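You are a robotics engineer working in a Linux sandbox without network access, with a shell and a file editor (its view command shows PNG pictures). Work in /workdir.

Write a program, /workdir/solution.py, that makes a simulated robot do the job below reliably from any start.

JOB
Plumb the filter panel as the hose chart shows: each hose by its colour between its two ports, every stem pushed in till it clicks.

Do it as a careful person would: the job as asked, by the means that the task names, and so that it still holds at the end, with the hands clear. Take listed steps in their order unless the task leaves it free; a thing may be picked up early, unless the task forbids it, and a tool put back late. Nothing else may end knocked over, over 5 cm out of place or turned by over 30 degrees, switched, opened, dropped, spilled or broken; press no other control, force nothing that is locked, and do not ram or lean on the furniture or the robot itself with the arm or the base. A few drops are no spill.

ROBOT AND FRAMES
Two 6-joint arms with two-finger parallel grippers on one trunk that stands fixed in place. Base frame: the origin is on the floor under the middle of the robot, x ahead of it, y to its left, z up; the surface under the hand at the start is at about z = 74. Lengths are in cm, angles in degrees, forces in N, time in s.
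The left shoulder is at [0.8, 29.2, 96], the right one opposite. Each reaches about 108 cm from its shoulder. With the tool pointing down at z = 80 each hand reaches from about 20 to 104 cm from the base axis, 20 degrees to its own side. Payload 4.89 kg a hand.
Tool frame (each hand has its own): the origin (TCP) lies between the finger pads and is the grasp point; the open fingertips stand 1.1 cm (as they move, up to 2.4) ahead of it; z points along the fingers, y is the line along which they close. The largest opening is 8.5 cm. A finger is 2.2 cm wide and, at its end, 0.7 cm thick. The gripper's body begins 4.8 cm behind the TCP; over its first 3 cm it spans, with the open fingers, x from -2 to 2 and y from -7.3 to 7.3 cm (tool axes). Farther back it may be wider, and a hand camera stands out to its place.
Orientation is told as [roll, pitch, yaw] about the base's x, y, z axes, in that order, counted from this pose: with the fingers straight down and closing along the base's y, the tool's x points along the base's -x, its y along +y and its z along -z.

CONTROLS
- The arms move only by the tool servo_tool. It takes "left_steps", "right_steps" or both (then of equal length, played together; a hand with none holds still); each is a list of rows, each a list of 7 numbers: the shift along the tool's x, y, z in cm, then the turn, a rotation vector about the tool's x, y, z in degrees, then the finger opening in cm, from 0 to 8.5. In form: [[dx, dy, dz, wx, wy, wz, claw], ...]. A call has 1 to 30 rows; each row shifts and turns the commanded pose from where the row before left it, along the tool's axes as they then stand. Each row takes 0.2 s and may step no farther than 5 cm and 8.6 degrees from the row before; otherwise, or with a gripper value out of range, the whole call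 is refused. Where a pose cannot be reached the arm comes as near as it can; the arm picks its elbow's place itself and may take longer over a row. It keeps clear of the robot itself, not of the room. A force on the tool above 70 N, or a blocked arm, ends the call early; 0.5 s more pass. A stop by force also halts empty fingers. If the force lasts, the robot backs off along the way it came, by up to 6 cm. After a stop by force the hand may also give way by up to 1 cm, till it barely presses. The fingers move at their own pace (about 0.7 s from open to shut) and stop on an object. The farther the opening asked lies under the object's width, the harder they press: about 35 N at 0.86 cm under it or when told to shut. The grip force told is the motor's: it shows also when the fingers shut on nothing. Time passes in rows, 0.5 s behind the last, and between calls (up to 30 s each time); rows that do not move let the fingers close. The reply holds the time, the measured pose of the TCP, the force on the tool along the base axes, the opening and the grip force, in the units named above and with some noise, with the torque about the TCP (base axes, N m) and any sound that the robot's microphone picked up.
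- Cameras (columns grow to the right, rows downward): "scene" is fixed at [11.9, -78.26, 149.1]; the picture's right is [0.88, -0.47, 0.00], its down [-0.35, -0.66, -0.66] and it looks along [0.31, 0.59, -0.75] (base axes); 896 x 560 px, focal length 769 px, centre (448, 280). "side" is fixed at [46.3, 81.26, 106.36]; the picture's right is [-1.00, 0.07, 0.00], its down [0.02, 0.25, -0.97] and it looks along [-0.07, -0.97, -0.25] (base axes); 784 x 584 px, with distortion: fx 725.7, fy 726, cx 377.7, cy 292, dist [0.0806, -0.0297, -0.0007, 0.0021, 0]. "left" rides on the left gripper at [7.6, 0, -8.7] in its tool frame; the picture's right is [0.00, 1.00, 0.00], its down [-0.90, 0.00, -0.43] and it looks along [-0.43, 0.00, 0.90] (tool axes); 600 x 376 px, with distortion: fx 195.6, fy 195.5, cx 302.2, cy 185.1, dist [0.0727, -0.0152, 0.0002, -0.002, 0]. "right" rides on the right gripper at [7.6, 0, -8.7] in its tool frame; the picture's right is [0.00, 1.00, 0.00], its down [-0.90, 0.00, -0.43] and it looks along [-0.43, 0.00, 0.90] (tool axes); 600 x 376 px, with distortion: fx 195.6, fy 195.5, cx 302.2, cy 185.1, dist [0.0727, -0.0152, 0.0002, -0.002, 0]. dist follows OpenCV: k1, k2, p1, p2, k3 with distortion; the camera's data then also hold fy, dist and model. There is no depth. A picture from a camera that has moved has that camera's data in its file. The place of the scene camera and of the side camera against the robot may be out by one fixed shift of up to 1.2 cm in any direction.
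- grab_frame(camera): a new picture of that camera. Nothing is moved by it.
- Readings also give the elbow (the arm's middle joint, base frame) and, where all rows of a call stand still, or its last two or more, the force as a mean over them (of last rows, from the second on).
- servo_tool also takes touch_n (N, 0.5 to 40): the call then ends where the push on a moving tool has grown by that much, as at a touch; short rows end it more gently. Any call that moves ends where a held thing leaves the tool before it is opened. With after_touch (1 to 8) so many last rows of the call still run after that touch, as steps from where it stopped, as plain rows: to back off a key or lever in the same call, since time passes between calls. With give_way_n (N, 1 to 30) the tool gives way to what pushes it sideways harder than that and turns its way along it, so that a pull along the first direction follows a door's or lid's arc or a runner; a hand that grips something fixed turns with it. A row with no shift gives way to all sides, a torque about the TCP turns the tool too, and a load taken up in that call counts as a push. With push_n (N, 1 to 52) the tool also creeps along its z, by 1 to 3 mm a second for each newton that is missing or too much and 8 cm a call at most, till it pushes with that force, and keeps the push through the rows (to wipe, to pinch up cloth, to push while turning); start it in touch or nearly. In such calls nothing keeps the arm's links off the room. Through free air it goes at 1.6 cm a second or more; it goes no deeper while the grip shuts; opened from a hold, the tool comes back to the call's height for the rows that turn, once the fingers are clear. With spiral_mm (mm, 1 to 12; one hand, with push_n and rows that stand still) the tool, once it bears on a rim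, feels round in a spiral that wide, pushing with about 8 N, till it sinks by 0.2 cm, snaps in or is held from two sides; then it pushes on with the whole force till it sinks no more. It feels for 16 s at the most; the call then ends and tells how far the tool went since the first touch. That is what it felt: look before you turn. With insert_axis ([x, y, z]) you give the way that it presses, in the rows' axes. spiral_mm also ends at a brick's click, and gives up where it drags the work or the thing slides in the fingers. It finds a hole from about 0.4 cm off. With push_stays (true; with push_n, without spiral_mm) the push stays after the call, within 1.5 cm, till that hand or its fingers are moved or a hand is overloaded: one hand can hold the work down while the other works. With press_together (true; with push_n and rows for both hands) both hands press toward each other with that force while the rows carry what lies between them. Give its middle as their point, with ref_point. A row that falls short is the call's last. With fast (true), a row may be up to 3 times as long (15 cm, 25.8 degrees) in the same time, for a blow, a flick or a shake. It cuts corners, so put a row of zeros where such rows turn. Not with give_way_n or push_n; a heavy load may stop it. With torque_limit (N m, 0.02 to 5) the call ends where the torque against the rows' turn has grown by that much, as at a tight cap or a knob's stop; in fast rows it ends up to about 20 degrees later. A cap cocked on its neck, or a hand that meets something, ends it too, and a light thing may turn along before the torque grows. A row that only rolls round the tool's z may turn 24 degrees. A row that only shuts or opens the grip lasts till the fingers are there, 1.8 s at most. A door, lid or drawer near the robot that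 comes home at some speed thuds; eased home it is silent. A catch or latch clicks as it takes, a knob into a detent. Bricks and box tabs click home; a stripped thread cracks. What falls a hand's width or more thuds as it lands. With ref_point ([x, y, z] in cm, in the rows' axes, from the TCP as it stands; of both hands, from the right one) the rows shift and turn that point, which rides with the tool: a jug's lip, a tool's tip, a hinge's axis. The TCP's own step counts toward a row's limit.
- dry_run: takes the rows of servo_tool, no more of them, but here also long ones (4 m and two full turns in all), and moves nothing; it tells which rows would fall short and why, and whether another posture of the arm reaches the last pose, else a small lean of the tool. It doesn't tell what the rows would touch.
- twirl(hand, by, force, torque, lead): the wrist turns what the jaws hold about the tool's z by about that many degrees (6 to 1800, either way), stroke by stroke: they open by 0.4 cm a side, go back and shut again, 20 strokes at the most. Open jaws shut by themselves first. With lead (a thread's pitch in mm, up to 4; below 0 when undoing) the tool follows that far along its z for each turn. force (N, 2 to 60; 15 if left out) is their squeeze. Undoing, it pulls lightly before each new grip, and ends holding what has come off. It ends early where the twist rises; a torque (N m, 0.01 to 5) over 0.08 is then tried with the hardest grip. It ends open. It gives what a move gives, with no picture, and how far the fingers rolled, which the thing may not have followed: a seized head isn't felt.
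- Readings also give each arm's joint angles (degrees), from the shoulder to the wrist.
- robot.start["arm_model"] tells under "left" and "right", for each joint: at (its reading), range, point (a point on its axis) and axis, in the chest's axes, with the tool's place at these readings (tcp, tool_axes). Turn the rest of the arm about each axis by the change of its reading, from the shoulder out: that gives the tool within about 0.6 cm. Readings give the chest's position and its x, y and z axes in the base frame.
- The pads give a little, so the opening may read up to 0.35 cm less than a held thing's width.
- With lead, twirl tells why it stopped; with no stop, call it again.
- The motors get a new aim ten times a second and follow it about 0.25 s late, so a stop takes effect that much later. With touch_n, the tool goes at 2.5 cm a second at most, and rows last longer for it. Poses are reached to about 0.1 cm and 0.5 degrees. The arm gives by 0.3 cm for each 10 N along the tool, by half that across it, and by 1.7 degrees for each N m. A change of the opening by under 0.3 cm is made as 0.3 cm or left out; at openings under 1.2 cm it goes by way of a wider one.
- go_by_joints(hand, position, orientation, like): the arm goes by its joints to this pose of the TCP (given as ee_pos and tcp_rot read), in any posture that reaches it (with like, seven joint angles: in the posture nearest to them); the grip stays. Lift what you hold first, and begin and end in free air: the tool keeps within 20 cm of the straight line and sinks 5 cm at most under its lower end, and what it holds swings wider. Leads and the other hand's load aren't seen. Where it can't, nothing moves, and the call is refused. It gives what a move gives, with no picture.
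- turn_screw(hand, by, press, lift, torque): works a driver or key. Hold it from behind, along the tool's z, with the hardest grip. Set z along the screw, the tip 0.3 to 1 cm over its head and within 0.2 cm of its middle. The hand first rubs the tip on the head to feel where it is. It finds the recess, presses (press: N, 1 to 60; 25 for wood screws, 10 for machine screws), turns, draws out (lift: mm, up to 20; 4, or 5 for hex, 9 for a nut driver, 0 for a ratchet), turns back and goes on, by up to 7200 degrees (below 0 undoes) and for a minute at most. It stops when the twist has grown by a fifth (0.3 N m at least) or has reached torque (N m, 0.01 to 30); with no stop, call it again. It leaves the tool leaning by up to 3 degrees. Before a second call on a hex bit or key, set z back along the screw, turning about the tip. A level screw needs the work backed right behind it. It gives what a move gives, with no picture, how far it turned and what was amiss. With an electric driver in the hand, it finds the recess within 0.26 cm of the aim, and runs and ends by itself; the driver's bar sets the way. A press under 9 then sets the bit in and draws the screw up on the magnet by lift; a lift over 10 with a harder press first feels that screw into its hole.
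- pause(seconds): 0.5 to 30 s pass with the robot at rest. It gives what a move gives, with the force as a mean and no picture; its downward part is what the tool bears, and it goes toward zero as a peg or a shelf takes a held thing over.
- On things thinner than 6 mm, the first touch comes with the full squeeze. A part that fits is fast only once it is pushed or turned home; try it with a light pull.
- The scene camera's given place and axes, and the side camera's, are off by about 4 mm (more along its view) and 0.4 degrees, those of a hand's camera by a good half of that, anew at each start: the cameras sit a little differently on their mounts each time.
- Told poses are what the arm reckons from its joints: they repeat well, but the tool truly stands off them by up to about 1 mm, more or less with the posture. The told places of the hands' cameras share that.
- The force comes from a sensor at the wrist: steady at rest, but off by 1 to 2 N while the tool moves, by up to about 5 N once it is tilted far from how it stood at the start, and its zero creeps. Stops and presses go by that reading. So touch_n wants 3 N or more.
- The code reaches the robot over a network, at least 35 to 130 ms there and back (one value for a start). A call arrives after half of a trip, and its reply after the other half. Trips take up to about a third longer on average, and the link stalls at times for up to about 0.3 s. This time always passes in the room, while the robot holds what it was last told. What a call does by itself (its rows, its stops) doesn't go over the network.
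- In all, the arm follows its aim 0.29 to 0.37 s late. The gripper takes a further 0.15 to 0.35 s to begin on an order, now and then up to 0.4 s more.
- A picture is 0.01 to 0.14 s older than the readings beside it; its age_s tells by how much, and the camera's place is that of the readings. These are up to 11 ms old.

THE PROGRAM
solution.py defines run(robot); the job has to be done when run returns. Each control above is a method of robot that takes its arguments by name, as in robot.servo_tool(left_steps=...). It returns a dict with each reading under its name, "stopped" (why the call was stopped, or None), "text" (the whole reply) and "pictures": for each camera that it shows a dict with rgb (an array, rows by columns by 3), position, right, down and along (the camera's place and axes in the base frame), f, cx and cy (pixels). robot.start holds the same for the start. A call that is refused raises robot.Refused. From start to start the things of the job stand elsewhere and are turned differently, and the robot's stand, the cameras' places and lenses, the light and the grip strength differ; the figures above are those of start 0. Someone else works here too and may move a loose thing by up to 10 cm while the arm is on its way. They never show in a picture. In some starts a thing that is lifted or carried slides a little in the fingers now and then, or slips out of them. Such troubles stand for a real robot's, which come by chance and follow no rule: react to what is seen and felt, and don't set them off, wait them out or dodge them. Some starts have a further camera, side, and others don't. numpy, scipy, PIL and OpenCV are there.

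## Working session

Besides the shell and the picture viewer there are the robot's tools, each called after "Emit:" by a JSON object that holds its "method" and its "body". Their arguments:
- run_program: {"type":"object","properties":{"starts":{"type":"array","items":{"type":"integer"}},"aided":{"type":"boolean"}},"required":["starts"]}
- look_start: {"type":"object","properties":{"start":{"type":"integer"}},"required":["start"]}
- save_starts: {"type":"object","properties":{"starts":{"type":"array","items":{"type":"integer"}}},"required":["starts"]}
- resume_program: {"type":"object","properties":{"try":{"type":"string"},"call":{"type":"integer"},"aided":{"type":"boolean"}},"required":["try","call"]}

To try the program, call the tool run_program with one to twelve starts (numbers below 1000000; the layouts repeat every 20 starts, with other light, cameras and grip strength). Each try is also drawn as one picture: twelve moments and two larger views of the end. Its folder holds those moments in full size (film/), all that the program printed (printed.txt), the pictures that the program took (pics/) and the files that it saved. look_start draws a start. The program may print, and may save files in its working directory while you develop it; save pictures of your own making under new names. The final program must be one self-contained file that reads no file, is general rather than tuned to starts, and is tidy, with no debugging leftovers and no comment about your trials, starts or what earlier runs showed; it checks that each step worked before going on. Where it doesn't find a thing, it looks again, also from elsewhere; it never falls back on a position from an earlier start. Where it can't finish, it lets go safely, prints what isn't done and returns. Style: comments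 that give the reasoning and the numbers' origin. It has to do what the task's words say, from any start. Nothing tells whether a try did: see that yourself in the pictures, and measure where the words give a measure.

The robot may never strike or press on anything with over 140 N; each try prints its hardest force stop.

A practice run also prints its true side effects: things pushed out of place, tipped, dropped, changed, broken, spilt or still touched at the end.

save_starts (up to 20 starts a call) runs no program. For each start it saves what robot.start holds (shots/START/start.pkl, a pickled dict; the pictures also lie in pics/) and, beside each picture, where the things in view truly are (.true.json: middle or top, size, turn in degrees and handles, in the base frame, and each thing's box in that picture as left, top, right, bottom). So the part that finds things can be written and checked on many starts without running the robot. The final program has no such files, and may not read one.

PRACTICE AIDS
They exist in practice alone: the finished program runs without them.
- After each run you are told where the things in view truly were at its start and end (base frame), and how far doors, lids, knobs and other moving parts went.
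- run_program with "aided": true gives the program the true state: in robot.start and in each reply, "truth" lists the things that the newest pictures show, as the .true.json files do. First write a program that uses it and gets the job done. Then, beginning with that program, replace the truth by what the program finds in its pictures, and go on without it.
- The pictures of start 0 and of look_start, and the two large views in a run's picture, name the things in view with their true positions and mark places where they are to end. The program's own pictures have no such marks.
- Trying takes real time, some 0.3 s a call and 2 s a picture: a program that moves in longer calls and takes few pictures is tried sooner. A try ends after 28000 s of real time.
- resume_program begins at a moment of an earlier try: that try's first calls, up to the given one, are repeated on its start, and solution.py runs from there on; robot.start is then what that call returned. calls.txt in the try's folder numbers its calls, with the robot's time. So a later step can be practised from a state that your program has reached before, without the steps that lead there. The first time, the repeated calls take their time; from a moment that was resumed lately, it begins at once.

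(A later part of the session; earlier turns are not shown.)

```bash
cd /workdir && cat src/a_head.py src/b_view.py src/c_arm.py
```

```text
"""Plumb the filter panel as its hose chart shows.

Each hose is a springy U with a plug at both ends. One plug is taken off the table and clicked into its port. The
other one then hangs beside it; it is found by the hand camera, taken, and clicked into the second port.
Lengths are in cm, angles in degrees, forces in N, all in the robot's base frame unless a comment says otherwise.
"""
from copy import copy
from itertools import combinations

import cv2
import numpy as np
from scipy.optimize import least_squares
from scipy.spatial import cKDTree
from scipy.spatial.transform import Rotation

# ---------------------------------------------------------------------------------------------------- the equipment
# Panel frame: origin between the pump's ports at the height of the port tops, x toward the chart, y to the left.
# The sizes of the panel and the hoses are measured in calibrated hand-camera pictures.
PORTS = {'FEED': (-5.6, 18), 'SEDIMENT IN': (5.6, 12), 'SEDIMENT OUT': (-5.6, 12), 'CARBON IN': (5.6, 6),
         'CARBON OUT': (-5.6, 6), 'PUMP IN': (5.6, 0), 'PUMP OUT': (-5.6, 0), 'MEMBRANE IN': (5.6, -6),
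         'PURE': (0, -6), 'WASTE': (-5.6, -6), 'METER IN': (5.6, -12), 'METER OUT': (-5.6, -12),
         'TANK': (5.6, -18), 'DRAIN': (-5.6, -18)}
PORT_GRID = np.array([(x, y, 0) for x, y in PORTS.values()], float)
PORT_HEIGHT = 7.25                      # port tops above the table
POST_RADIUS = 1.15                      # of the post round each port
CARTRIDGES = [(12, -3.9, 2.1), (6, -3.9, 2.1), (0, -3.9, 2.3), (-6, -3.9, 2.1), (-12, -4.6, 1.4)]       # y, z, radius
PLATE = (10.5, 21.6, 1.0)               # half depth, half width and thickness of the base plate
NOMINAL_TABLE = 74.0                    # from the robot's description; the panel's measured height replaces it

BODY_RADIUS, BODY_LENGTH = 0.7, 2.6     # a plug's coloured body
STEM_RADIUS, STEM_LENGTH = 0.32, 1.6    # its white stem, which goes into the port up to the body
PLUG_LENGTH = BODY_LENGTH + STEM_LENGTH
TUBE_RADIUS, TUBE_LENGTH = 0.3, 28.8
COLOURS = ('red', 'yellow', 'blue', 'black')

UP = np.array([0., 0., 1.])


class Trouble(Exception):
    """A step did not work out; the text says how."""


# ---------------------------------------------------------------------------------------------------------- geometry
FINGERS_DOWN = np.diag([-1., 1., -1.])


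def unit(v):
    v = np.asarray(v, float)
    return v / np.maximum(np.linalg.norm(v, axis=-1, keepdims=True), 1e-12)


def heading(degrees):
    """The level unit vector (or vectors) with this azimuth."""
    a = np.radians(degrees)
    return np.stack([np.cos(a), np.sin(a), np.zeros_like(a)], -1)


def azimuth(v):
    v = np.asarray(v)
    return np.degrees(np.arctan2(v[..., 1], v[..., 0]))


def wrapped(degrees):
    return (np.asarray(degrees) + 180) % 360 - 180


def angle_between(a, b):
    return np.degrees(np.arccos(np.clip(np.sum(unit(a) * unit(b), -1), -1, 1)))


def about_z(degrees):
    return Rotation.from_euler('z', degrees, degrees=True).as_matrix()


def tool_axes(angles):
    """Roll, pitch and yaw as the robot tells them -> matrix whose columns are the tool's axes."""
    return Rotation.from_euler('xyz', angles, degrees=True).as_matrix() @ FINGERS_DOWN


def tool_angles(axes):
    return Rotation.from_matrix(axes @ FINGERS_DOWN).as_euler('xyz', degrees=True)


def pose_with(point, at, angles):
    """The pose (x, y, z, roll, pitch, yaw) in which this point of the tool frame lies at the given place."""
    return np.r_[at - tool_axes(angles) @ point, angles]


def point_of(pose, point):
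    return pose[:3] + np.asarray(point) @ tool_axes(pose[3:]).T


def shifted(pose, by):
    return pose + np.r_[by, 0, 0, 0]


def segment_distance(points, a, b):
    along = np.clip((points - a) @ (b - a) / np.sum((b - a) ** 2), 0, 1)
    return np.linalg.norm(points - a - along[..., None] * (b - a), axis=-1)


def box_distance(points, low, high):
    gap = np.maximum(np.asarray(low) - points, points - np.asarray(high))
    return np.linalg.norm(np.maximum(gap, 0), axis=-1) + np.minimum(gap.max(-1), 0)



def climb(score, spreads, rounds):
    """The offsets that maximise score(offsets, round), by cross-entropy search from zero with the given spreads."""
    random = np.random.default_rng(0)
    mean, spread = np.zeros(len(spreads)), np.diag(np.square(spreads))
    for number in range(rounds):
        guesses = random.multivariate_normal(mean, spread, 220)
        best = guesses[np.argsort(score(guesses, number))[-30:]]
        mean, spread = best.mean(0), 0.25 * spread + np.cov(best.T)
    return mean

# ----------------------------------------------------------------------------------------------------------- cameras
CAMERA = np.array([7.6, 0., -8.7])      # the hand camera's place in the tool frame
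FINGER_ROW = 210                        # the fingers never reach above this row of its picture
PALM_ROW = 335                          # between them it sees down to this one


class View:
    """One picture with its camera. mount corrects the told place: a shift and a turn in the camera's own axes."""

    def __init__(self, picture, mount, last_row=FINGER_ROW):
        self.picture, self.rgb, self.last_row = picture, picture['rgb'], last_row
        u, _, vt = np.linalg.svd(np.array([picture['right'], picture['down'], picture['along']], float))
        self.centre = np.array(picture['position'], float) + mount[:3] @ u @ vt
        self.axes = Rotation.from_rotvec(mount[3:]).as_matrix() @ u @ vt
        self.focal = np.array([picture['f'], picture.get('fy', picture['f'])], float)
        self.middle = np.array([picture['cx'], picture['cy']], float)
        self.distortion = np.array(picture.get('dist', np.zeros(5)), float)
        self.maps = {}

    def tint(self, colour):
        """How strongly each pixel shows the colour, scaled so that a hose or stem stands about 1 above the table.

        The hues are differences of channels over the brightest one, which neither shade nor exposure changes much."""
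        if colour not in self.maps:
            r, g, b = self.rgb.astype(np.float32).transpose(2, 0, 1)
            top = np.maximum(np.maximum(r, g), b) + 25
            self.maps[colour] = {
                'red': lambda: np.clip((r - g - np.abs(g - b)) / top / 0.5, 0, 1.2),
                'yellow': lambda: np.clip((np.minimum(r, g) - b - np.abs(r - g) / 2) / top / 0.35, 0.1, 1.3),
                'blue': lambda: np.clip((b - r) / top / 0.6, -0.25, 1.2),
                'black': lambda: -np.log(top) / 0.75,
                'white': lambda: np.log(np.minimum(np.minimum(r, g), b) + 25) / 0.7}[colour]()
        return self.maps[colour]

    def streaks(self, colour):
        """The tint above that of the surroundings, for things up to about 3 cm wide."""
        if ('streaks', colour) not in self.maps:
            tint = cv2.GaussianBlur(self.tint(colour), (0, 0), 0.7)
            self.maps['streaks', colour] = cv2.morphologyEx(tint, cv2.MORPH_TOPHAT, np.ones((19, 19)))
        return self.maps['streaks', colour]

    def shows(self, points):
        """Whether the points lie in the picture, above the fingers."""
        column, row = np.moveaxis(self.pixel(points), -1, 0)
        return (column > 5) & (column < self.rgb.shape[1] - 6) & (row > 5) & (row < self.last_row)

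    def pixel(self, points):
        """Column and row of each point. What lies far outside the view is held at the picture's outskirts."""
        q = (np.asarray(points, float) - self.centre) @ self.axes.T
        depth = np.maximum(q[..., 2], 1e-3)
        x, y = np.clip(q[..., 0] / depth, -1.8, 1.8), np.clip(q[..., 1] / depth, -1.2, 1.2)
        k1, k2, p1, p2, k3 = self.distortion
        r2 = x * x + y * y
        gain = 1 + r2 * (k1 + r2 * (k2 + r2 * k3))
        return np.stack([x * gain + 2 * p1 * x * y + p2 * (r2 + 2 * x * x),
                         y * gain + 2 * p2 * x * y + p1 * (r2 + 2 * y * y)], -1) * self.focal + self.middle

    def sample(self, image, points):
        """The image's values where the points appear."""
        pixels = self.pixel(points).astype(np.float32)
        flat = np.pad(pixels.reshape(-1, 2), ((0, -pixels[..., 0].size % 1024), (0, 0))).reshape(-1, 1024, 2)
        values = cv2.remap(image, flat, None, cv2.INTER_LINEAR, borderMode=cv2.BORDER_REPLICATE)
        return values.reshape(-1, *image.shape[2:])[:pixels[..., 0].size].reshape(pixels.shape[:-1] + image.shape[2:])


def level_grid(middle, half, step):
    """Points on the level plane through middle; the first index runs along x, the second along y."""
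    x, y = (np.arange(-round(h / step), round(h / step) + 1) * step for h in half)
    return np.stack(np.broadcast_arrays(x[:, None], y[None, :], 0.), -1) + middle


def camera_pose(target, distance, pitch, yaw):
    """The hand pose that shows the target from this distance, 18 degrees above the picture's middle.

    That is the middle of the part of the picture that the fingers leave free."""
    return pose_with(CAMERA + distance * np.array([-0.13, 0., 0.99]), target, [0., pitch, yaw])


# -------------------------------------------------------------------------------------------------------------- arms
class Arm:
    """One arm with its gripper and camera. A pose is x, y, z, roll, pitch, yaw; the yaw is not wrapped, so that it
    tells which way the last joint is wound."""

    def __init__(self, robot, name):
        self.robot, self.name = robot, name
        self.side = 1 if name == 'left' else -1
        self.mount = np.zeros(6)
        self.reading = robot.start
        self.opening = min(8.5, float(self.read('grip_width')))
        self.sounds = ''
        self.yaw = float(self.read('tcp_rot')[2])
        model, chest = robot.start['arm_model'][name], np.array(robot.start['chest axes'], float)
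        self.used = [i for i, axis in enumerate(model['axis']) if np.any(axis)]
        self.joint_axes = unit(np.array(model['axis'])[self.used] @ chest)
        self.joint_points = np.array(model['point'])[self.used] @ chest + robot.start['chest position']
        self.model_joints = np.array(model['at'])[self.used]
        self.model_pose = self.pose
        # The joints stop about 5 degrees inside their ranges, and the arm keeps its posture only if elbow and wrist
        # stay clear of their straight positions.
        self.limits = np.array(model['range'], float)[self.used] + [10, -10]
        self.limits[2, 0], self.limits[4] = 20, (16, 164)

    def read(self, what):
        return np.array(self.reading[f'{self.name}_{what}'], float)

    @property
    def pose(self):
        roll, pitch, yaw = self.read('tcp_rot')
        return np.r_[self.read('ee_pos'), roll, pitch, self.yaw + wrapped(yaw - self.yaw)]

    # ---- kinematics
    def forward(self, joints):
        """For each row of joint angles: TCP, tool axes, and a point on each joint's axis with that axis."""
        turn, shift = np.tile(np.eye(3), (len(joints), 1, 1)), np.zeros((len(joints), 3))
        points, axes = [], []
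        for point, axis, angle in zip(self.joint_points, self.joint_axes, np.radians(joints - self.model_joints).T):
            points.append(turn @ point + shift)
            axes.append(turn @ axis)
            step = Rotation.from_rotvec(axes[-1] * angle[:, None]).as_matrix()
            turn, shift = step @ turn, np.einsum('nij,nj->ni', step, shift - points[-1]) + points[-1]
        return (turn @ self.model_pose[:3] + shift, turn @ tool_axes(self.model_pose[3:]),
                np.stack(points, 1), np.stack(axes, 1))

    def inverse(self, poses):
        """Joint angles for each pose in the arm's usual posture, and whether the arm gets there (damped Newton)."""
        poses = np.atleast_2d(poses)
        goal_axes = tool_axes(poses[:, 3:])
        joints = np.tile(self.model_joints, (len(poses), 1))
        base = self.joint_points[0]
        swing = azimuth(poses[:, :3] - 24 * goal_axes[:, :, 2] - base) - azimuth(self.model_pose[:3] - base)
        joints[:, 0] -= self.side * wrapped(swing)
        joints[:, 5] += self.side * (poses[:, 5] - self.model_pose[5] - wrapped(swing))
        for _ in range(14):
            tcp, axes, points, lines = self.forward(joints)
            error = np.c_[poses[:, :3] - tcp, 30 * Rotation.from_matrix(goal_axes @ axes.transpose(0, 2, 1)).as_rotvec()]
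            if np.abs(error).max() < 0.02:
                break
            jacobian = np.concatenate([np.cross(lines, tcp[:, None] - points), 30 * lines], 2)
            step = np.linalg.solve(jacobian @ jacobian.transpose(0, 2, 1) + np.eye(6), jacobian @ error[..., None])
            joints += np.degrees(step[..., 0] / np.maximum(1, np.abs(step).max(1) / 0.4))
        inside = np.all((joints >= self.limits[:, 0]) & (joints <= self.limits[:, 1]), 1)
        return joints, inside & (np.abs(error).max(1) < 0.1)

    # ---- motion
    @staticmethod
    def between(poses, pivot=np.zeros(3), step=4.5, turn=7.5):
        """The poses of the single rows that lead through the given poses; the pivot goes in straight lines."""
        path = []
        for a, b in zip(poses[:-1], poses[1:]):
            swept = np.linalg.norm(b[3:] - a[3:]) + 0.5 * abs(b[3] - a[3])
            start, end = point_of(a, pivot), point_of(b, pivot)
            length = np.linalg.norm(end - start) + np.radians(swept) * np.linalg.norm(pivot)
            count = int(np.ceil(max(length / step, swept / turn, 1)))
            angles = np.linspace(a[3:], b[3:], count + 1)[1:]
            path.append(np.c_[np.linspace(start, end, count + 1)[1:] - tool_axes(angles) @ pivot, angles])
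        return np.vstack(path)

    def take_reading(self, reply):
        self.reading = reply
        self.yaw = self.pose[5]
        self.sounds += f" {reply.get('heard') or ''}"
        return reply

    def servo(self, rows, **options):
        rows = [[float(value) for value in row] + [float(self.opening)] for row in rows]
        return self.take_reading(self.robot.servo_tool(**{f'{self.name}_steps': rows}, **options))

    def follow(self, path, **options):
        """Play a path of poses. Returns why the robot stopped early, or None."""
        for first in range(0, len(path), 30):
            poses = np.vstack([self.pose, path[first:first + 30]])
            axes = tool_axes(poses[:, 3:])
            shifts = np.einsum('nji,nj->ni', axes[:-1], np.diff(poses[:, :3], axis=0))
            turns = Rotation.from_matrix(axes[:-1].transpose(0, 2, 1) @ axes[1:]).as_rotvec(degrees=True)
            shifts /= np.maximum(1, np.linalg.norm(shifts, axis=1, keepdims=True) / 4.95)       # the limits of a row
            turns /= np.maximum(1, np.linalg.norm(turns, axis=1, keepdims=True) / 8.55)
            self.yaw = poses[-1, 5]
            stopped = self.servo(np.c_[shifts, turns], **options)['stopped']
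            if stopped:
                return stopped
        return None

    def move(self, *poses, pivot=np.zeros(3), step=4.5, turn=7.5, **options):
        return self.follow(self.between([self.pose, *poses], pivot, step, turn), **options)

    def grip(self, opening):
        """Set the fingers and return the width that they come to."""
        self.opening = opening
        self.servo([np.zeros(6)])
        return float(self.read('grip_width'))

    def look(self, last_row=FINGER_ROW):
        return View(self.robot.grab_frame(camera=self.name)['pictures'][self.name], self.mount, last_row)
```

```bash
cd /workdir && cat src/z_main.py
```

```text
# ------------------------------------------------------------------------------------------------------------ the job
class Plumber:
    def __init__(self, robot):
        self.arms = [Arm(robot, 'left'), Arm(robot, 'right')]
        self.room = Room()
        self.working = None
        self.links = []

    @property
    def panel(self):
        return self.room.panel

    # ---- getting about
    def go(self, arm, pose, load=NO_LOAD):
        """Move through free air to the pose; False if there is no way there."""
        route = self.room.route(arm, pose, load)
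        if route is None:
            return False
        self.move(arm, *route)
        return True

    def move(self, arm, *poses, **options):
        stopped = arm.move(*poses, **options)
        if stopped or np.linalg.norm(arm.pose[:3] - poses[-1][:3]) > 1:
            raise Trouble(f'the {arm.name} arm did not get through: {stopped or "it fell short"}')

    def park(self, arm):
        """High up and out at its own side, where it is in neither the other arm's way nor its pictures."""
        if not self.go(arm, np.array([42, 58 * arm.side, 112, 0, 0, 0.])):
            raise Trouble(f'the {arm.name} arm has no way back')

    def use(self, arm):
        """Only one arm works at a time."""
        if arm is not self.working:
            self.park(self.arms[arm is self.arms[0]])
            self.working = arm

    def look_round(self, arm, choices):
        """One view for each list of poses, from the first of them that the arm can get to."""
        self.use(arm)
        return [arm.look() for poses in choices
                if any(self.go(arm, pose) for pose, room in zip(poses, self.room.clearance(arm, poses)) if room > 1.2)]

    # ---- panel and chart
    def find_panel(self, arm):
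        for x, y, distance in ((54, 0, 33), (66, 0, 36), (48, 12, 36), (48, -12, 36), (72, 12, 36), (72, -12, 36)):
            for view in self.look_round(arm, [[camera_pose(np.array([x, y, 81.]), distance, pitch, 0) for pitch in (8, -5)]]):
                panel, score = search_panel(view, NOMINAL_TABLE + PORT_HEIGHT)
                if score > 0.12:
                    self.room.panel = panel
                    return
        raise Trouble('the panel was not found')

    def calibrate(self, arm):
        """See the ports from three sides, which tells the panel's place from the error in the camera's mount."""
        pictures = []
        for distance in (24, 30):
            choices = [[camera_pose(self.panel.to_base([0, y * arm.side + yaw / 25, 0]), distance, pitch, self.panel.yaw + yaw)
                        for y in (0, 5, 10, 15) for pitch in ((25, 5, -15) if yaw else (5, -15))] for yaw in (-90, 0, 90)[::arm.side]]
            pictures += [view.picture for view in self.look_round(arm, choices)]
            panel, mount, sightings, error = fit_panel(pictures, self.panel, np.zeros(6), True)
            if sightings >= 18 and error < 0.6:
                self.room.panel, arm.mount = panel, mount
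                return
        raise Trouble(f'the {arm.name} camera does not see the ports clearly')

    def study_chart(self, arm):
        views = []
        for y, distances in ((3, (40, 46, 52, 58)), (14, (40, 46, 52)), (-8, (40, 46, 52)), (3, (50, 56))):
            views += self.look_round(arm, [[camera_pose(self.panel.to_base([31, y, 7]), distance, pitch, self.panel.yaw)
                                            for distance in distances for pitch in (-52, -45)]])
            place, score = search_chart(views[-1:], self.panel) if views else (None, 0)
            if score > 0.5:
                self.room.chart = place
                lines = read_chart(views, place)
                if 2 * len(lines) == len(PORTS):
                    # From left to right, so that the hand always has the still empty part of the panel to lean over.
                    # A hose that spans another one's port comes after it.
                    lines.sort(key=lambda line: [-min(PORTS[port][1] for port in line[1:]), max(PORTS[port][1] for port in line[1:])])
                    self.links = [Link(*line) for line in lines]
                    return
        raise Trouble('the chart could not be read')

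    # ---- loose hoses
    def survey(self, side):
        """The views of one side of the table, and the hoses that lie there."""
        arm = self.arms[side < 0]
        views = self.look_round(arm, [[camera_pose(self.panel.to_base([x - back, side * y, -PORT_HEIGHT]), distance, pitch, self.panel.yaw + 90 * side)
                                       for back in (0, 5, 10, 15) for distance in (26, 31, 37) for pitch in (8, 23, -7)]
                                      for x, y in ((-14, 20), (-14, 30), (-14, 40), (12, 40), (12, 30), (12, 20))])
        places = np.vstack([level_grid([0, 30 * side, z - PORT_HEIGHT], (36, 24), 0.3).reshape(-1, 3) for z in (0.7, 1.5)])
        return views, [hose for colour in COLOURS for hose in search_hoses(views, colour, self.panel.to_base(places), self.panel.table)]

    def plan_pick(self, arm, hoses, hose, plug, near_yaw):
        """Cost and opening for taking a plug off the table; the cost is infinite if something is in the way."""
        pose = Hold().pose(plug.tip, plug.axis, UP, near_yaw)
        points, radii = np.vstack([other.line for other in hoses]), np.concatenate([other.radii for other in hoses])
        own = np.concatenate([(other is hose) & (segment_distance(other.line, plug.tip, plug.root - 3 * plug.axis) < 0.8) for other in hoses])
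        for opening in (OPEN, 2.2):
            spheres = np.vstack([gripper_spheres(width) for width in np.linspace(2 * BODY_RADIUS, opening, 3)])
            gap = np.min(np.linalg.norm(point_of(pose, spheres[:, :3])[:, None] - points[~own], axis=-1) - spheres[:, 3:] - radii[~own])
            if gap > 0.15:
                cost = self.room.crowding(arm, [pose, shifted(pose, 6 * UP)], opening=opening).sum()
                return cost + ((pose[5] - near_yaw) / 90) ** 2 + 10 * (OPEN - opening) + 10 * max(1 - gap, 0) + 5 * (arm.side * self.panel.to_panel(plug.middle)[1] < 0), opening
        return np.inf, OPEN

    def pick(self, arm, plug, opening, near_yaw, views):
        """Take a lying plug, after a last look from just above it."""
        hold = Hold()
        self.use(arm)
        arm.grip(opening)
        if not self.go(arm, shifted(hold.pose(plug.tip, plug.axis, UP, near_yaw), 5 * UP)):
            raise Trouble('there is no way to the hose')
        view = arm.look(PALM_ROW)
        plug = fit_plug([view] + [other for other in views if other.shows(plug.middle)], plug, 0.15, 4)
        if fit_plug([view], plug, 0.03, 1).score < 0.4:
            raise Trouble('the hose is no longer where it was')
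        if plug.middle[2] < self.panel.table + BODY_RADIUS + 0.2 and abs(plug.axis[2]) < 0.1:
            plug = Plug(plug.colour, [*plug.middle[:2], self.panel.table + BODY_RADIUS], plug.axis * [1, 1, 0])
        pose = hold.pose(plug.tip, plug.axis, UP, near_yaw)
        self.move(arm, shifted(pose, 2 * UP), pose, step=1.2)
        self.close_on_plug(arm)
        return hold

    def close_on_plug(self, arm):
        arm.grip(0.)
        arm.look()
        self.check_hold(arm)

    def check_hold(self, arm):
        width = float(arm.read('grip_width'))
        if not 1.1 < width < 1.65:
            raise Trouble(f'the fingers are {width:.1f} cm apart, so they hold no plug')

    # ---- plugs into ports
    def seat(self, arm, hold, link, port, yaw):
        """Push the held plug into the port below it until it clicks, and let go."""
        arm.look()
        self.check_hold(arm)
        target = self.panel.port(port)
        feel = dict(insert_axis=hold.axis.tolist(), ref_point=hold.tip.tolist())
        for attempt in range(3):
            self.move(arm, hold.upright(target + 0.5 * UP, yaw), step=1.5)
            arm.sounds = ''
            arm.servo(np.zeros((3, 6)), push_n=12, spiral_mm=5, **feel)
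            offset = point_of(arm.pose, hold.tip) - target
            print('   feel', offset.round(2), arm.sounds, (arm.reading['stopped'] or '')[28:80])
            if offset[2] < -0.5 and np.linalg.norm(offset[:2]) < 0.7:
                arm.servo([np.r_[0.15 * hold.axis, 0, 0, 0]] * int((offset[2] + STEM_LENGTH + 1.6) / 0.15), touch_n=24)
                offset = point_of(arm.pose, hold.tip) - target
                print('   push', offset.round(2), arm.sounds, (arm.reading['stopped'] or '')[28:80])
            if 'snap' in arm.sounds:
                break
            self.move(arm, shifted(arm.pose, UP * (0.5 - offset[2])), step=0.8)
        else:
            raise Trouble(f'the plug does not go into {port}')
        link.seated.append(port)
        arm.look()
        self.let_go(arm, hold)

    def let_go(self, arm, hold):
        arm.grip(OPEN)
        pose = arm.pose
        side = tool_axes(pose[3:]) @ hold.side
        self.move(arm, shifted(pose, 2 * UP + 0.5 * side), shifted(pose, 4 * UP + 4.5 * side), step=2)

    def first_end(self, link):
        ways = plan_first_end(self.room, self.arms, link)
        side = 1 if max(PORTS[port][1] for port in link.ports) >= 0 else -1
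        views, hoses = self.survey(side)
        options = []
        for hose in [hose for hose in hoses if hose.colour == link.colour]:
            for plug, hang in zip(hose.plugs, np.sign(hose.turning) * np.array([1, -1])):
                for arm in self.arms:
                    for cost, _, port, yaw, _ in [way for way in ways if way[1] is arm and way[4] == hang][:1]:
                        extra, opening = self.plan_pick(arm, hoses, hose, plug, yaw)
                        options.append((cost + extra, arm, plug, opening, port, yaw, hang))
        if not options or min(option[0] for option in options) == np.inf:
            raise Trouble('no hose to take')
        cost, arm, plug, opening, port, yaw, hang = min(options, key=lambda option: option[0])
        print(' first', len(hoses), round(cost), arm.name, plug.middle.round(1), opening, port, round(yaw), hang)
        hold = self.pick(arm, plug, opening, yaw, views)
        self.move(arm, shifted(arm.pose, 9 * UP), step=2.5)
        here = point_of(arm.pose, hold.tip)
        if not any(self.go(arm, pose, hold.load(hang, 2.5)) for pose in [hold.upright(here + UP * rise, yaw) for rise in (2, 8, 14, 20)]
                   if self.room.clearance(arm, pose, hold.load(hang, 2.5))[0] > 1):
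            raise Trouble('there is no room to turn the hose upright')
        arm.look()
        self.check_hold(arm)
        if not self.go(arm, hold.upright(self.panel.port(port) + 6 * UP, yaw), hold.load(hang, 0.5)):
            raise Trouble(f'there is no way to {port}')
        self.seat(arm, hold, link, port, yaw)
        link.out = heading(yaw + 90 * hang)

    def second_end(self, link):
        port = link.other(link.seated[0])
        anchor, hold = self.panel.port(link.seated[0]), Hold()
        self.room = self.room.including(link, hanging_line(anchor, link.out))
        guess = hanging_plug(link.colour, anchor, link.out)
        arm = min(self.arms, key=lambda arm: plan_second_end(self.room, arm, link, guess, link.seated[0])[0] + 4 * (arm is not self.working))
        self.use(arm)
        views = []
        for pose in plan_views(self.room, arm, link, guess.root, 5):
            views += self.look_round(arm, [[pose]])
            if len(views) >= 2:
                plug, rating = search_hanging(views, guess, anchor, self.panel.table)
                print(' hanging', arm.name, len(views), round(rating, 2), plug.middle.round(2))
                if rating > 0.5:
                    break
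        cost, grasp, carry = plan_second_end(self.room, arm, link, plug, link.seated[0])
        if grasp is None:
            raise Trouble('the hanging plug cannot be reached')
        print(' second', round(cost), grasp[3:].round(), carry[-1][5])
        ahead = unit(tool_axes(grasp[3:]) @ (hold.axis * 0.3 - hold.side))
        if not self.go(arm, shifted(grasp, -7 * ahead)):
            raise Trouble('there is no way to the hanging plug')
        plug = search_hanging(views + [arm.look(PALM_ROW)], guess, anchor, self.panel.table)[0]
        print(' final', plug.middle.round(2), plug.axis.round(2))
        grasp = hold.pose(plug.tip, plug.axis, tool_axes(grasp[3:]) @ hold.side, grasp[5])
        self.move(arm, shifted(grasp, -4 * ahead), grasp, step=1.5)
        self.close_on_plug(arm)
        self.move(arm, shifted(grasp, 1.5 * UP + 0.5 * link.out), *carry, pivot=hold.tip, step=2.5)
        self.seat(arm, hold, link, port, carry[-1][5])
        self.room.standing[link] = arch(*(self.panel.to_panel(self.panel.port(name)) for name in link.ports))

    def work(self):
        left, right = self.arms
        self.find_panel(right)
        self.calibrate(right)
        self.study_chart(right)
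        self.calibrate(left)
        for link in self.links:
            print(' ##', link, round(self.working.reading['t']))
            self.first_end(link)
            self.second_end(link)
        self.park(self.working)


def run(robot):
    Plumber(robot).work()
```

```bash
cd /workdir && cat src/d_panel.py src/e_chart.py src/f_room.py
```

```text
# --------------------------------------------------------------------------------------------------------- the panel
class Panel:
    """The panel's place (x, y, z of its frame's origin, and yaw)."""

    def __init__(self, place):
        self.place = np.array(place, float)
        self.origin, self.yaw, self.axes = self.place[:3], self.place[3], about_z(self.place[3])
        self.table = self.origin[2] - PORT_HEIGHT

    def to_base(self, points):
        return np.asarray(points, float) @ self.axes.T + self.origin

    def to_panel(self, points):
        return (np.asarray(points, float) - self.origin) @ self.axes

    def port(self, name):
        return self.to_base([*PORTS[name], 0])


def bore_contrast(grey, step):
    """How much darker (log ratio) each spot of a top view is than the darkest part of a ring round it.

    An empty port is a dark bore of 0.33 cm radius in a flat top of 0.7 cm radius."""
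    level = cv2.GaussianBlur(np.log(grey + 12), (0, 0), 0.12 / step)
    ring = [cv2.warpAffine(level, np.float32([[1, 0, x], [0, 1, y]]), level.shape[::-1], borderMode=cv2.BORDER_REPLICATE)
            for x, y, _ in heading(np.arange(0., 360, 45)) * 0.68 / step]
    return np.min(ring, 0) - level


def search_panel(view, height):
    """The place where the pattern of the ports fits a picture best, and the mean contrast of the bores there."""
    step = 0.15
    grid = level_grid([58, 0, height], (38, 50), step)
    contrast = np.clip(bore_contrast(view.sample(view.rgb.mean(2, dtype=np.float32), grid), step), 0, 0.4)
    contrast = cv2.GaussianBlur(cv2.dilate(contrast, np.ones((5, 5))), (0, 0), 2)     # allows for the camera's error
    found = []
    for yaw in np.arange(-35., 36):
        offsets = np.round(PORT_GRID @ about_z(yaw).T / step).astype(int)
        score = sum(np.roll(contrast, (-i, -j), (0, 1)) for i, j, _ in offsets) / len(offsets)
        best = np.unravel_index(score.argmax(), score.shape)
        found.append((score[best], *grid[best], yaw))
    score, *place = max(found)
    return Panel(place), score


def find_bore(view, expected, reach):
    """The pixel of a port's bore within reach of the expected point, or None. Views flatter than 37 degrees and
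    the rows that the fingers may cover are not used."""
    if not view.shows(expected) or unit(view.centre - expected)[2] < 0.6:
        return None
    step = 0.05
    grid = level_grid(expected, (reach + 1, reach + 1), step)
    grey = view.sample(view.rgb.mean(2, dtype=np.float32), grid)
    contrast = bore_contrast(grey, step) * (np.linalg.norm(grid - expected, axis=-1) < reach)
    darkest = np.unravel_index(contrast.argmax(), contrast.shape)
    if contrast[darkest] < 0.15:
        return None
    middle = grid[darkest]
    for _ in range(3):
        radius = np.linalg.norm(grid - middle, axis=-1)
        rim = np.percentile(grey[(radius > 0.5) & (radius < 0.7)], 20)
        weight = np.clip(0.7 * rim + 0.3 * grey[darkest] - grey, 0, None) * (radius < 0.55)
        if not weight.any():
            return None
        middle = np.tensordot(weight, grid, 2) / weight.sum()
    return view.pixel(middle)


def fit_panel(pictures, panel, mount, free_mount):
    """Fit the panel's place, and if asked the camera's mount, to the bores seen in one hand's pictures.

    Returns panel, mount, the number of sightings that agree and their rms error in pixels."""
    # Spreads: the told mounting errors; the panel may slide and turn, but it stands on the table.
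    spread = np.r_[np.repeat([0.25, np.radians(0.25)], 3) * (1 if free_mount else 1e-3), 1, 1, 0.03, 1]
    x = expected = np.r_[mount, panel.place]
    for reach in (1.0, 0.6, 0.4):
        ports = Panel(x[6:]).to_base(PORT_GRID)
        seen = [[(i, pixel) for i, port in enumerate(ports) if (pixel := find_bore(View(p, x[:6]), port, reach)) is not None]
                for p in pictures]
        seen = [(p, [i for i, _ in s], np.array([pixel for _, pixel in s])) for p, s in zip(pictures, seen) if s]
        if sum(len(indices) for _, indices, _ in seen) < 3:
            return panel, mount, 0, np.inf

        def errors(x):
            ports = Panel(x[6:]).to_base(PORT_GRID)
            return np.concatenate([View(p, x[:6]).pixel(ports[indices]) - pixels for p, indices, pixels in seen])

        x = least_squares(lambda x: np.r_[errors(x).ravel() / 0.4, (x - expected) / spread], x, loss='soft_l1', x_scale=spread).x
    error = np.linalg.norm(errors(x), axis=1)
    good = error < 1.5
    return Panel(x[6:]), x[:6], int(good.sum()), float(np.sqrt(np.sum(error[good] ** 2) / max(good.sum(), 1)))



# --------------------------------------------------------------------------------------------------------- the chart
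# The chart is an A3 sheet on an easel. On it, u runs from the middle to the left and v from the lower edge upward.
# It shows the panel from above; each port is a circle of 1.7 cm radius. All measured in a rectified picture.
CHART_SIZE, CHART_LEAN, CHART_FOOT = (42., 29.7), 30., 1.5      # width and height; lean; lower edge above the table
CHART_PORTS = {name: np.array([0.95 * y, 14.7 + 1.14 * x]) for name, (x, y) in PORTS.items()}


def chart_points(places, spots):
    """Where spots (u, v) of the sheet lie for each place of the chart (x, y, z of its lower edge's middle, and yaw)."""
    places, spots, lean = np.asarray(places)[..., None, :], np.asarray(spots, float), np.radians(CHART_LEAN)
    upward = heading(places[..., 3]) * np.sin(lean) + UP * np.cos(lean)
    return places[..., :3] + spots[..., :1] * heading(places[..., 3] + 90) + spots[..., 1:] * upward


def search_chart(views, panel):
    """The chart's place behind the panel, and how well it fits. The landmarks are the black and the blue cartridge of
    its drawing, 3.7 cm wide, each with white circles at its ends."""
    rows = (6.7, 11, 12.5, 17, 18.5, 22.7)
    inside = [(u, v) for u in (-1.45, 1.45) for v in rows]
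    outside = [(u, v) for u in (-2.3, 2.3) for v in rows] + [(u, v) for u in (-1, 1) for v in (5.5, 23.9)]
    circles = [(u, v + up) for v in (8.3, 21.1) for u, up in ((-1.25, 0.5), (1.25, -0.5), (0, -1.25), (0, 1.25))]
    spots = np.array(inside + outside + circles)
    weights = np.concatenate([np.full(len(part), weight / len(part)) for part, weight in ((inside, 1), (outside, -0.5), (circles, -0.5))])

    def fit(places):
        marks = [np.mean([np.minimum(view.sample(view.tint(colour), chart_points(places, spots + [CHART_PORTS[port][0], 0])) @ weights, 1)
                          for view in views], 0) for colour, port in (('black', 'CARBON IN'), ('blue', 'MEMBRANE IN'))]
        return (np.min(marks, 0) + np.mean(marks, 0)) / 2

    feet = panel.to_base(level_grid([27, 0, CHART_FOOT - PORT_HEIGHT], (16, 22), 0.7)).reshape(-1, 3)
    guesses = [np.c_[feet, np.full(len(feet), panel.yaw + yaw)] for yaw in np.arange(-35, 36, 7.)]
    best = np.vstack(guesses)[np.concatenate([fit(places) for places in guesses]).argmax()]
    place = best + climb(lambda offsets, _: fit(best + offsets), [0.5, 0.5, 0.2, 4], 12)
    return place, fit(place)


def drawn_line(first, second):
    """Spots along the line between two ports, outside their circles. The chart leads a line that would run through
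    a third port of the same row round it, 2.9 cm to the outside."""
    a, b = CHART_PORTS[first], CHART_PORTS[second]
    if a[1] == b[1] and abs(a[0] - b[0]) > 8:
        return np.linspace(a + 2.4 * unit(b - a), b + 2.4 * unit(a - b), 20) + [0, 2.9 * np.sign(a[1] - CHART_PORTS['PURE'][1])]
    return np.linspace(a + 2.2 * unit(b - a), b + 2.2 * unit(a - b), 20)


def read_chart(views, place):
    """The chart's lines as (colour, port, port). A line is a stripe that stands out in its colour from the paper
    0.8 cm to both sides for most of its length; the clearest ones are taken first, and no port has two."""
    found = []
    for first, second in combinations(PORTS, 2):
        line = drawn_line(first, second)
        across = unit(line[-1] - line[0])[::-1] * [1, -1]
        points = chart_points(place, line + (np.arange(-0.3, 0.31, 0.15)[:, None] + [0, -0.8, 0.8])[..., None, None] * across)
        for colour in COLOURS:
            tints = np.array([view.sample(view.tint(colour), points) for view in views])
            clear = np.percentile(tints[:, :, 0] - tints[:, :, 1:].max(2), 40, axis=-1).max()
            found.append((clear * (0.3 if colour == 'black' else 1), colour, first, second))        # colours are dark too
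    lines = []
    for clear, colour, first, second in sorted(found, reverse=True):
        if clear > 0.15 and not any(port in line for line in lines for port in (first, second)):
            lines.append((colour, first, second))
    return lines


# ------------------------------------------------------------------------------------------- room for the hand to move
NO_LOAD = np.empty((0, 4))


def gripper_spheres(opening):
    """The gripper as spheres (x, y, z, radius) in the tool frame, after the robot's description and its pictures."""
    half, tip = opening / 2, 2.4 - 1.3 * (opening / 8.5) ** 2
    side = [(x, half + 0.35, tip - back, 0.35) for x in (-0.75, 0.75) for back in (0.35, 1.4, 2.6)]
    side += [(0, half + 1.2, tip - 4.2, 1.2), (0, 0.6 * half + 3, -4, 1.4), (0, 0.2 * half + 4.9, -7, 1.6),
             (0, 0.5 * half + 1, -4.5, 2), (-4.3, 1, -9.7, 1.3), (-4.3, 1, -11.5, 1.3)]
    middle = [(0, 0, -7.5, 3), (0, 0, -12.5, 3.9), (0, 0, -16, 4), (0, 0, -20, 4.2), (8.1, 0, -10, 1.8), (5.5, 0, -11.5, 1.5)]
    return np.array(side + [(x, -y, z, r) for x, y, z, r in side] + middle)


def arch(a, b):
    """Points along a hose that rises from the ports a and b. It keeps its tight bend, so its legs lean together
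    up to a height of 14 cm."""
    rise = np.linspace(0, 1, 16)[:, None]
    inward = 0.9 * np.clip(1.4 * rise - 0.4, 0, 1) ** 1.3
    return np.vstack([port + ((a + b) / 2 - port) * inward + 14 * UP * rise for port in (a, b)])


class Room:
    """What the hands must keep clear of."""

    def __init__(self):
        self.panel = None
        self.chart = None               # middle of its lower edge and yaw
        self.standing = {}              # link -> points along its hose, in the panel frame

    def including(self, link, line):
        """The room as it would be with the link's hose along this line."""
        room = copy(self)
        room.standing = {**self.standing, link: self.panel.to_panel(line)}
        return room

    def distance(self, points):
        """From each point to the nearest obstacle. What is not yet located is assumed to fill all its likely room."""
        table = self.panel.table if self.panel else NOMINAL_TABLE
        distance = np.minimum(points[..., 2] - table, box_distance(points, (-50, -60, 0), (16, 60, 81)))     # own stand
        if self.panel is None:
            return np.minimum(distance, points[..., 2] - table - 22)
        local = self.panel.to_panel(points)
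        if self.chart is None:
            distance = np.minimum(distance, box_distance(local, (19, -36, -9), (50, 36, 19)))
        else:
            across, upward = chart_points(self.chart, np.eye(2)) - self.chart[:3]
            on_sheet = (points - self.chart[:3]) @ np.c_[across, upward, np.cross(across, upward)]
            half, height = CHART_SIZE[0] / 2, CHART_SIZE[1]
            distance = np.minimum(distance, box_distance(on_sheet, (-half, -3, -0.5), (half, height, 14)))   # with its easel
        plate = np.array([PLATE[0], PLATE[1], PLATE[2] - PORT_HEIGHT])
        distance = np.minimum(distance, box_distance(local, plate * [-1, -1, 2], plate))
        near = np.all(np.abs(local) < [22, 34, 26], -1)
        local, nearest = local[near], distance[near]
        for y, height, radius in CARTRIDGES:
            nearest = np.minimum(nearest, segment_distance(local, np.array([-5.8, y, height]), np.array([5.8, y, height])) - radius)
        posts = np.vstack([PORT_GRID - UP * depth for depth in np.arange(1.15, 6.2, 0.8)])
        nearest = np.minimum(nearest, cKDTree(posts).query(local)[0] - POST_RADIUS)
        if self.standing:
            nearest = np.minimum(nearest, cKDTree(np.vstack(list(self.standing.values()))).query(local)[0] - 0.6)
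        distance[near] = nearest
        return distance

    def gaps(self, arm, poses, load, opening):
        """For each pose, the room round each sphere of gripper, load, wrist and forearm; -99 where the arm cannot go."""
        poses = np.atleast_2d(poses)
        joints, reached = arm.inverse(poses)
        spheres = np.vstack([gripper_spheres(arm.opening if opening is None else opening), load])
        centres = poses[:, None, :3] + spheres[:, :3] @ tool_axes(poses[:, 3:]).transpose(0, 2, 1)
        links = arm.forward(joints)[2]
        links = np.concatenate([links[:, 3:], (links[:, 2:3] + 3 * links[:, 3:4]) / 4, (links[:, 2:3] + links[:, 3:4]) / 2], 1)
        gaps = self.distance(np.concatenate([centres, links], 1)) - np.r_[spheres[:, 3], np.full(links.shape[1], 6.5)]
        return np.where(reached[:, None], gaps, -99.)

    def clearance(self, arm, poses, load=NO_LOAD, opening=None):
        return self.gaps(arm, poses, load, opening).min(1)

    def crowding(self, arm, poses, load=NO_LOAD, opening=None):
        """A cost for each pose that grows as parts come within 2 cm of something; infinite for an overlap."""
        gaps = self.gaps(arm, poses, load, opening)
        return np.where(gaps.min(1) > -0.4, np.sum(np.maximum(2 - gaps, 0) ** 2, 1), np.inf)

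    def route(self, arm, goal, load=NO_LOAD):
        """Poses that lead to the goal: straight, or up, across and down, or by a stop nearer to the shoulder.

        Short routes win; each step with less than 3 cm of room costs extra. None if there is no way."""
        start = arm.pose
        routes = [[goal]]
        for height in [h for h in np.arange(84., 121, 6) if h > min(start[2], goal[2])]:
            rise, fall = (shifted(pose, UP * max(height - pose[2], 0)) for pose in (start, goal))
            stop = (rise + fall) / 2
            stop[:2] += 12 * unit([38, 20 * arm.side] - stop[:2])
            routes += [[rise, fall, goal], [rise, goal], [fall, goal], [rise, stop, fall, goal], [stop, goal]]
        paths = [arm.between([start, *route], step=3.) for route in routes]
        room = self.clearance(arm, np.vstack([start, goal, *paths]), load)
        needed = min(1., room[1] - 0.2, room[0] - 0.2 if room[0] > -99 else 1.)
        rooms = np.split(room[2:], np.cumsum([len(path) for path in paths])[:-1])
        costs = [len(r) + 2 * np.sum(np.maximum(3 - r, 0) ** 2) if r.min() >= max(needed, -50) else np.inf for r in rooms]
        return routes[int(np.argmin(costs))] if min(costs) < np.inf else None
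```

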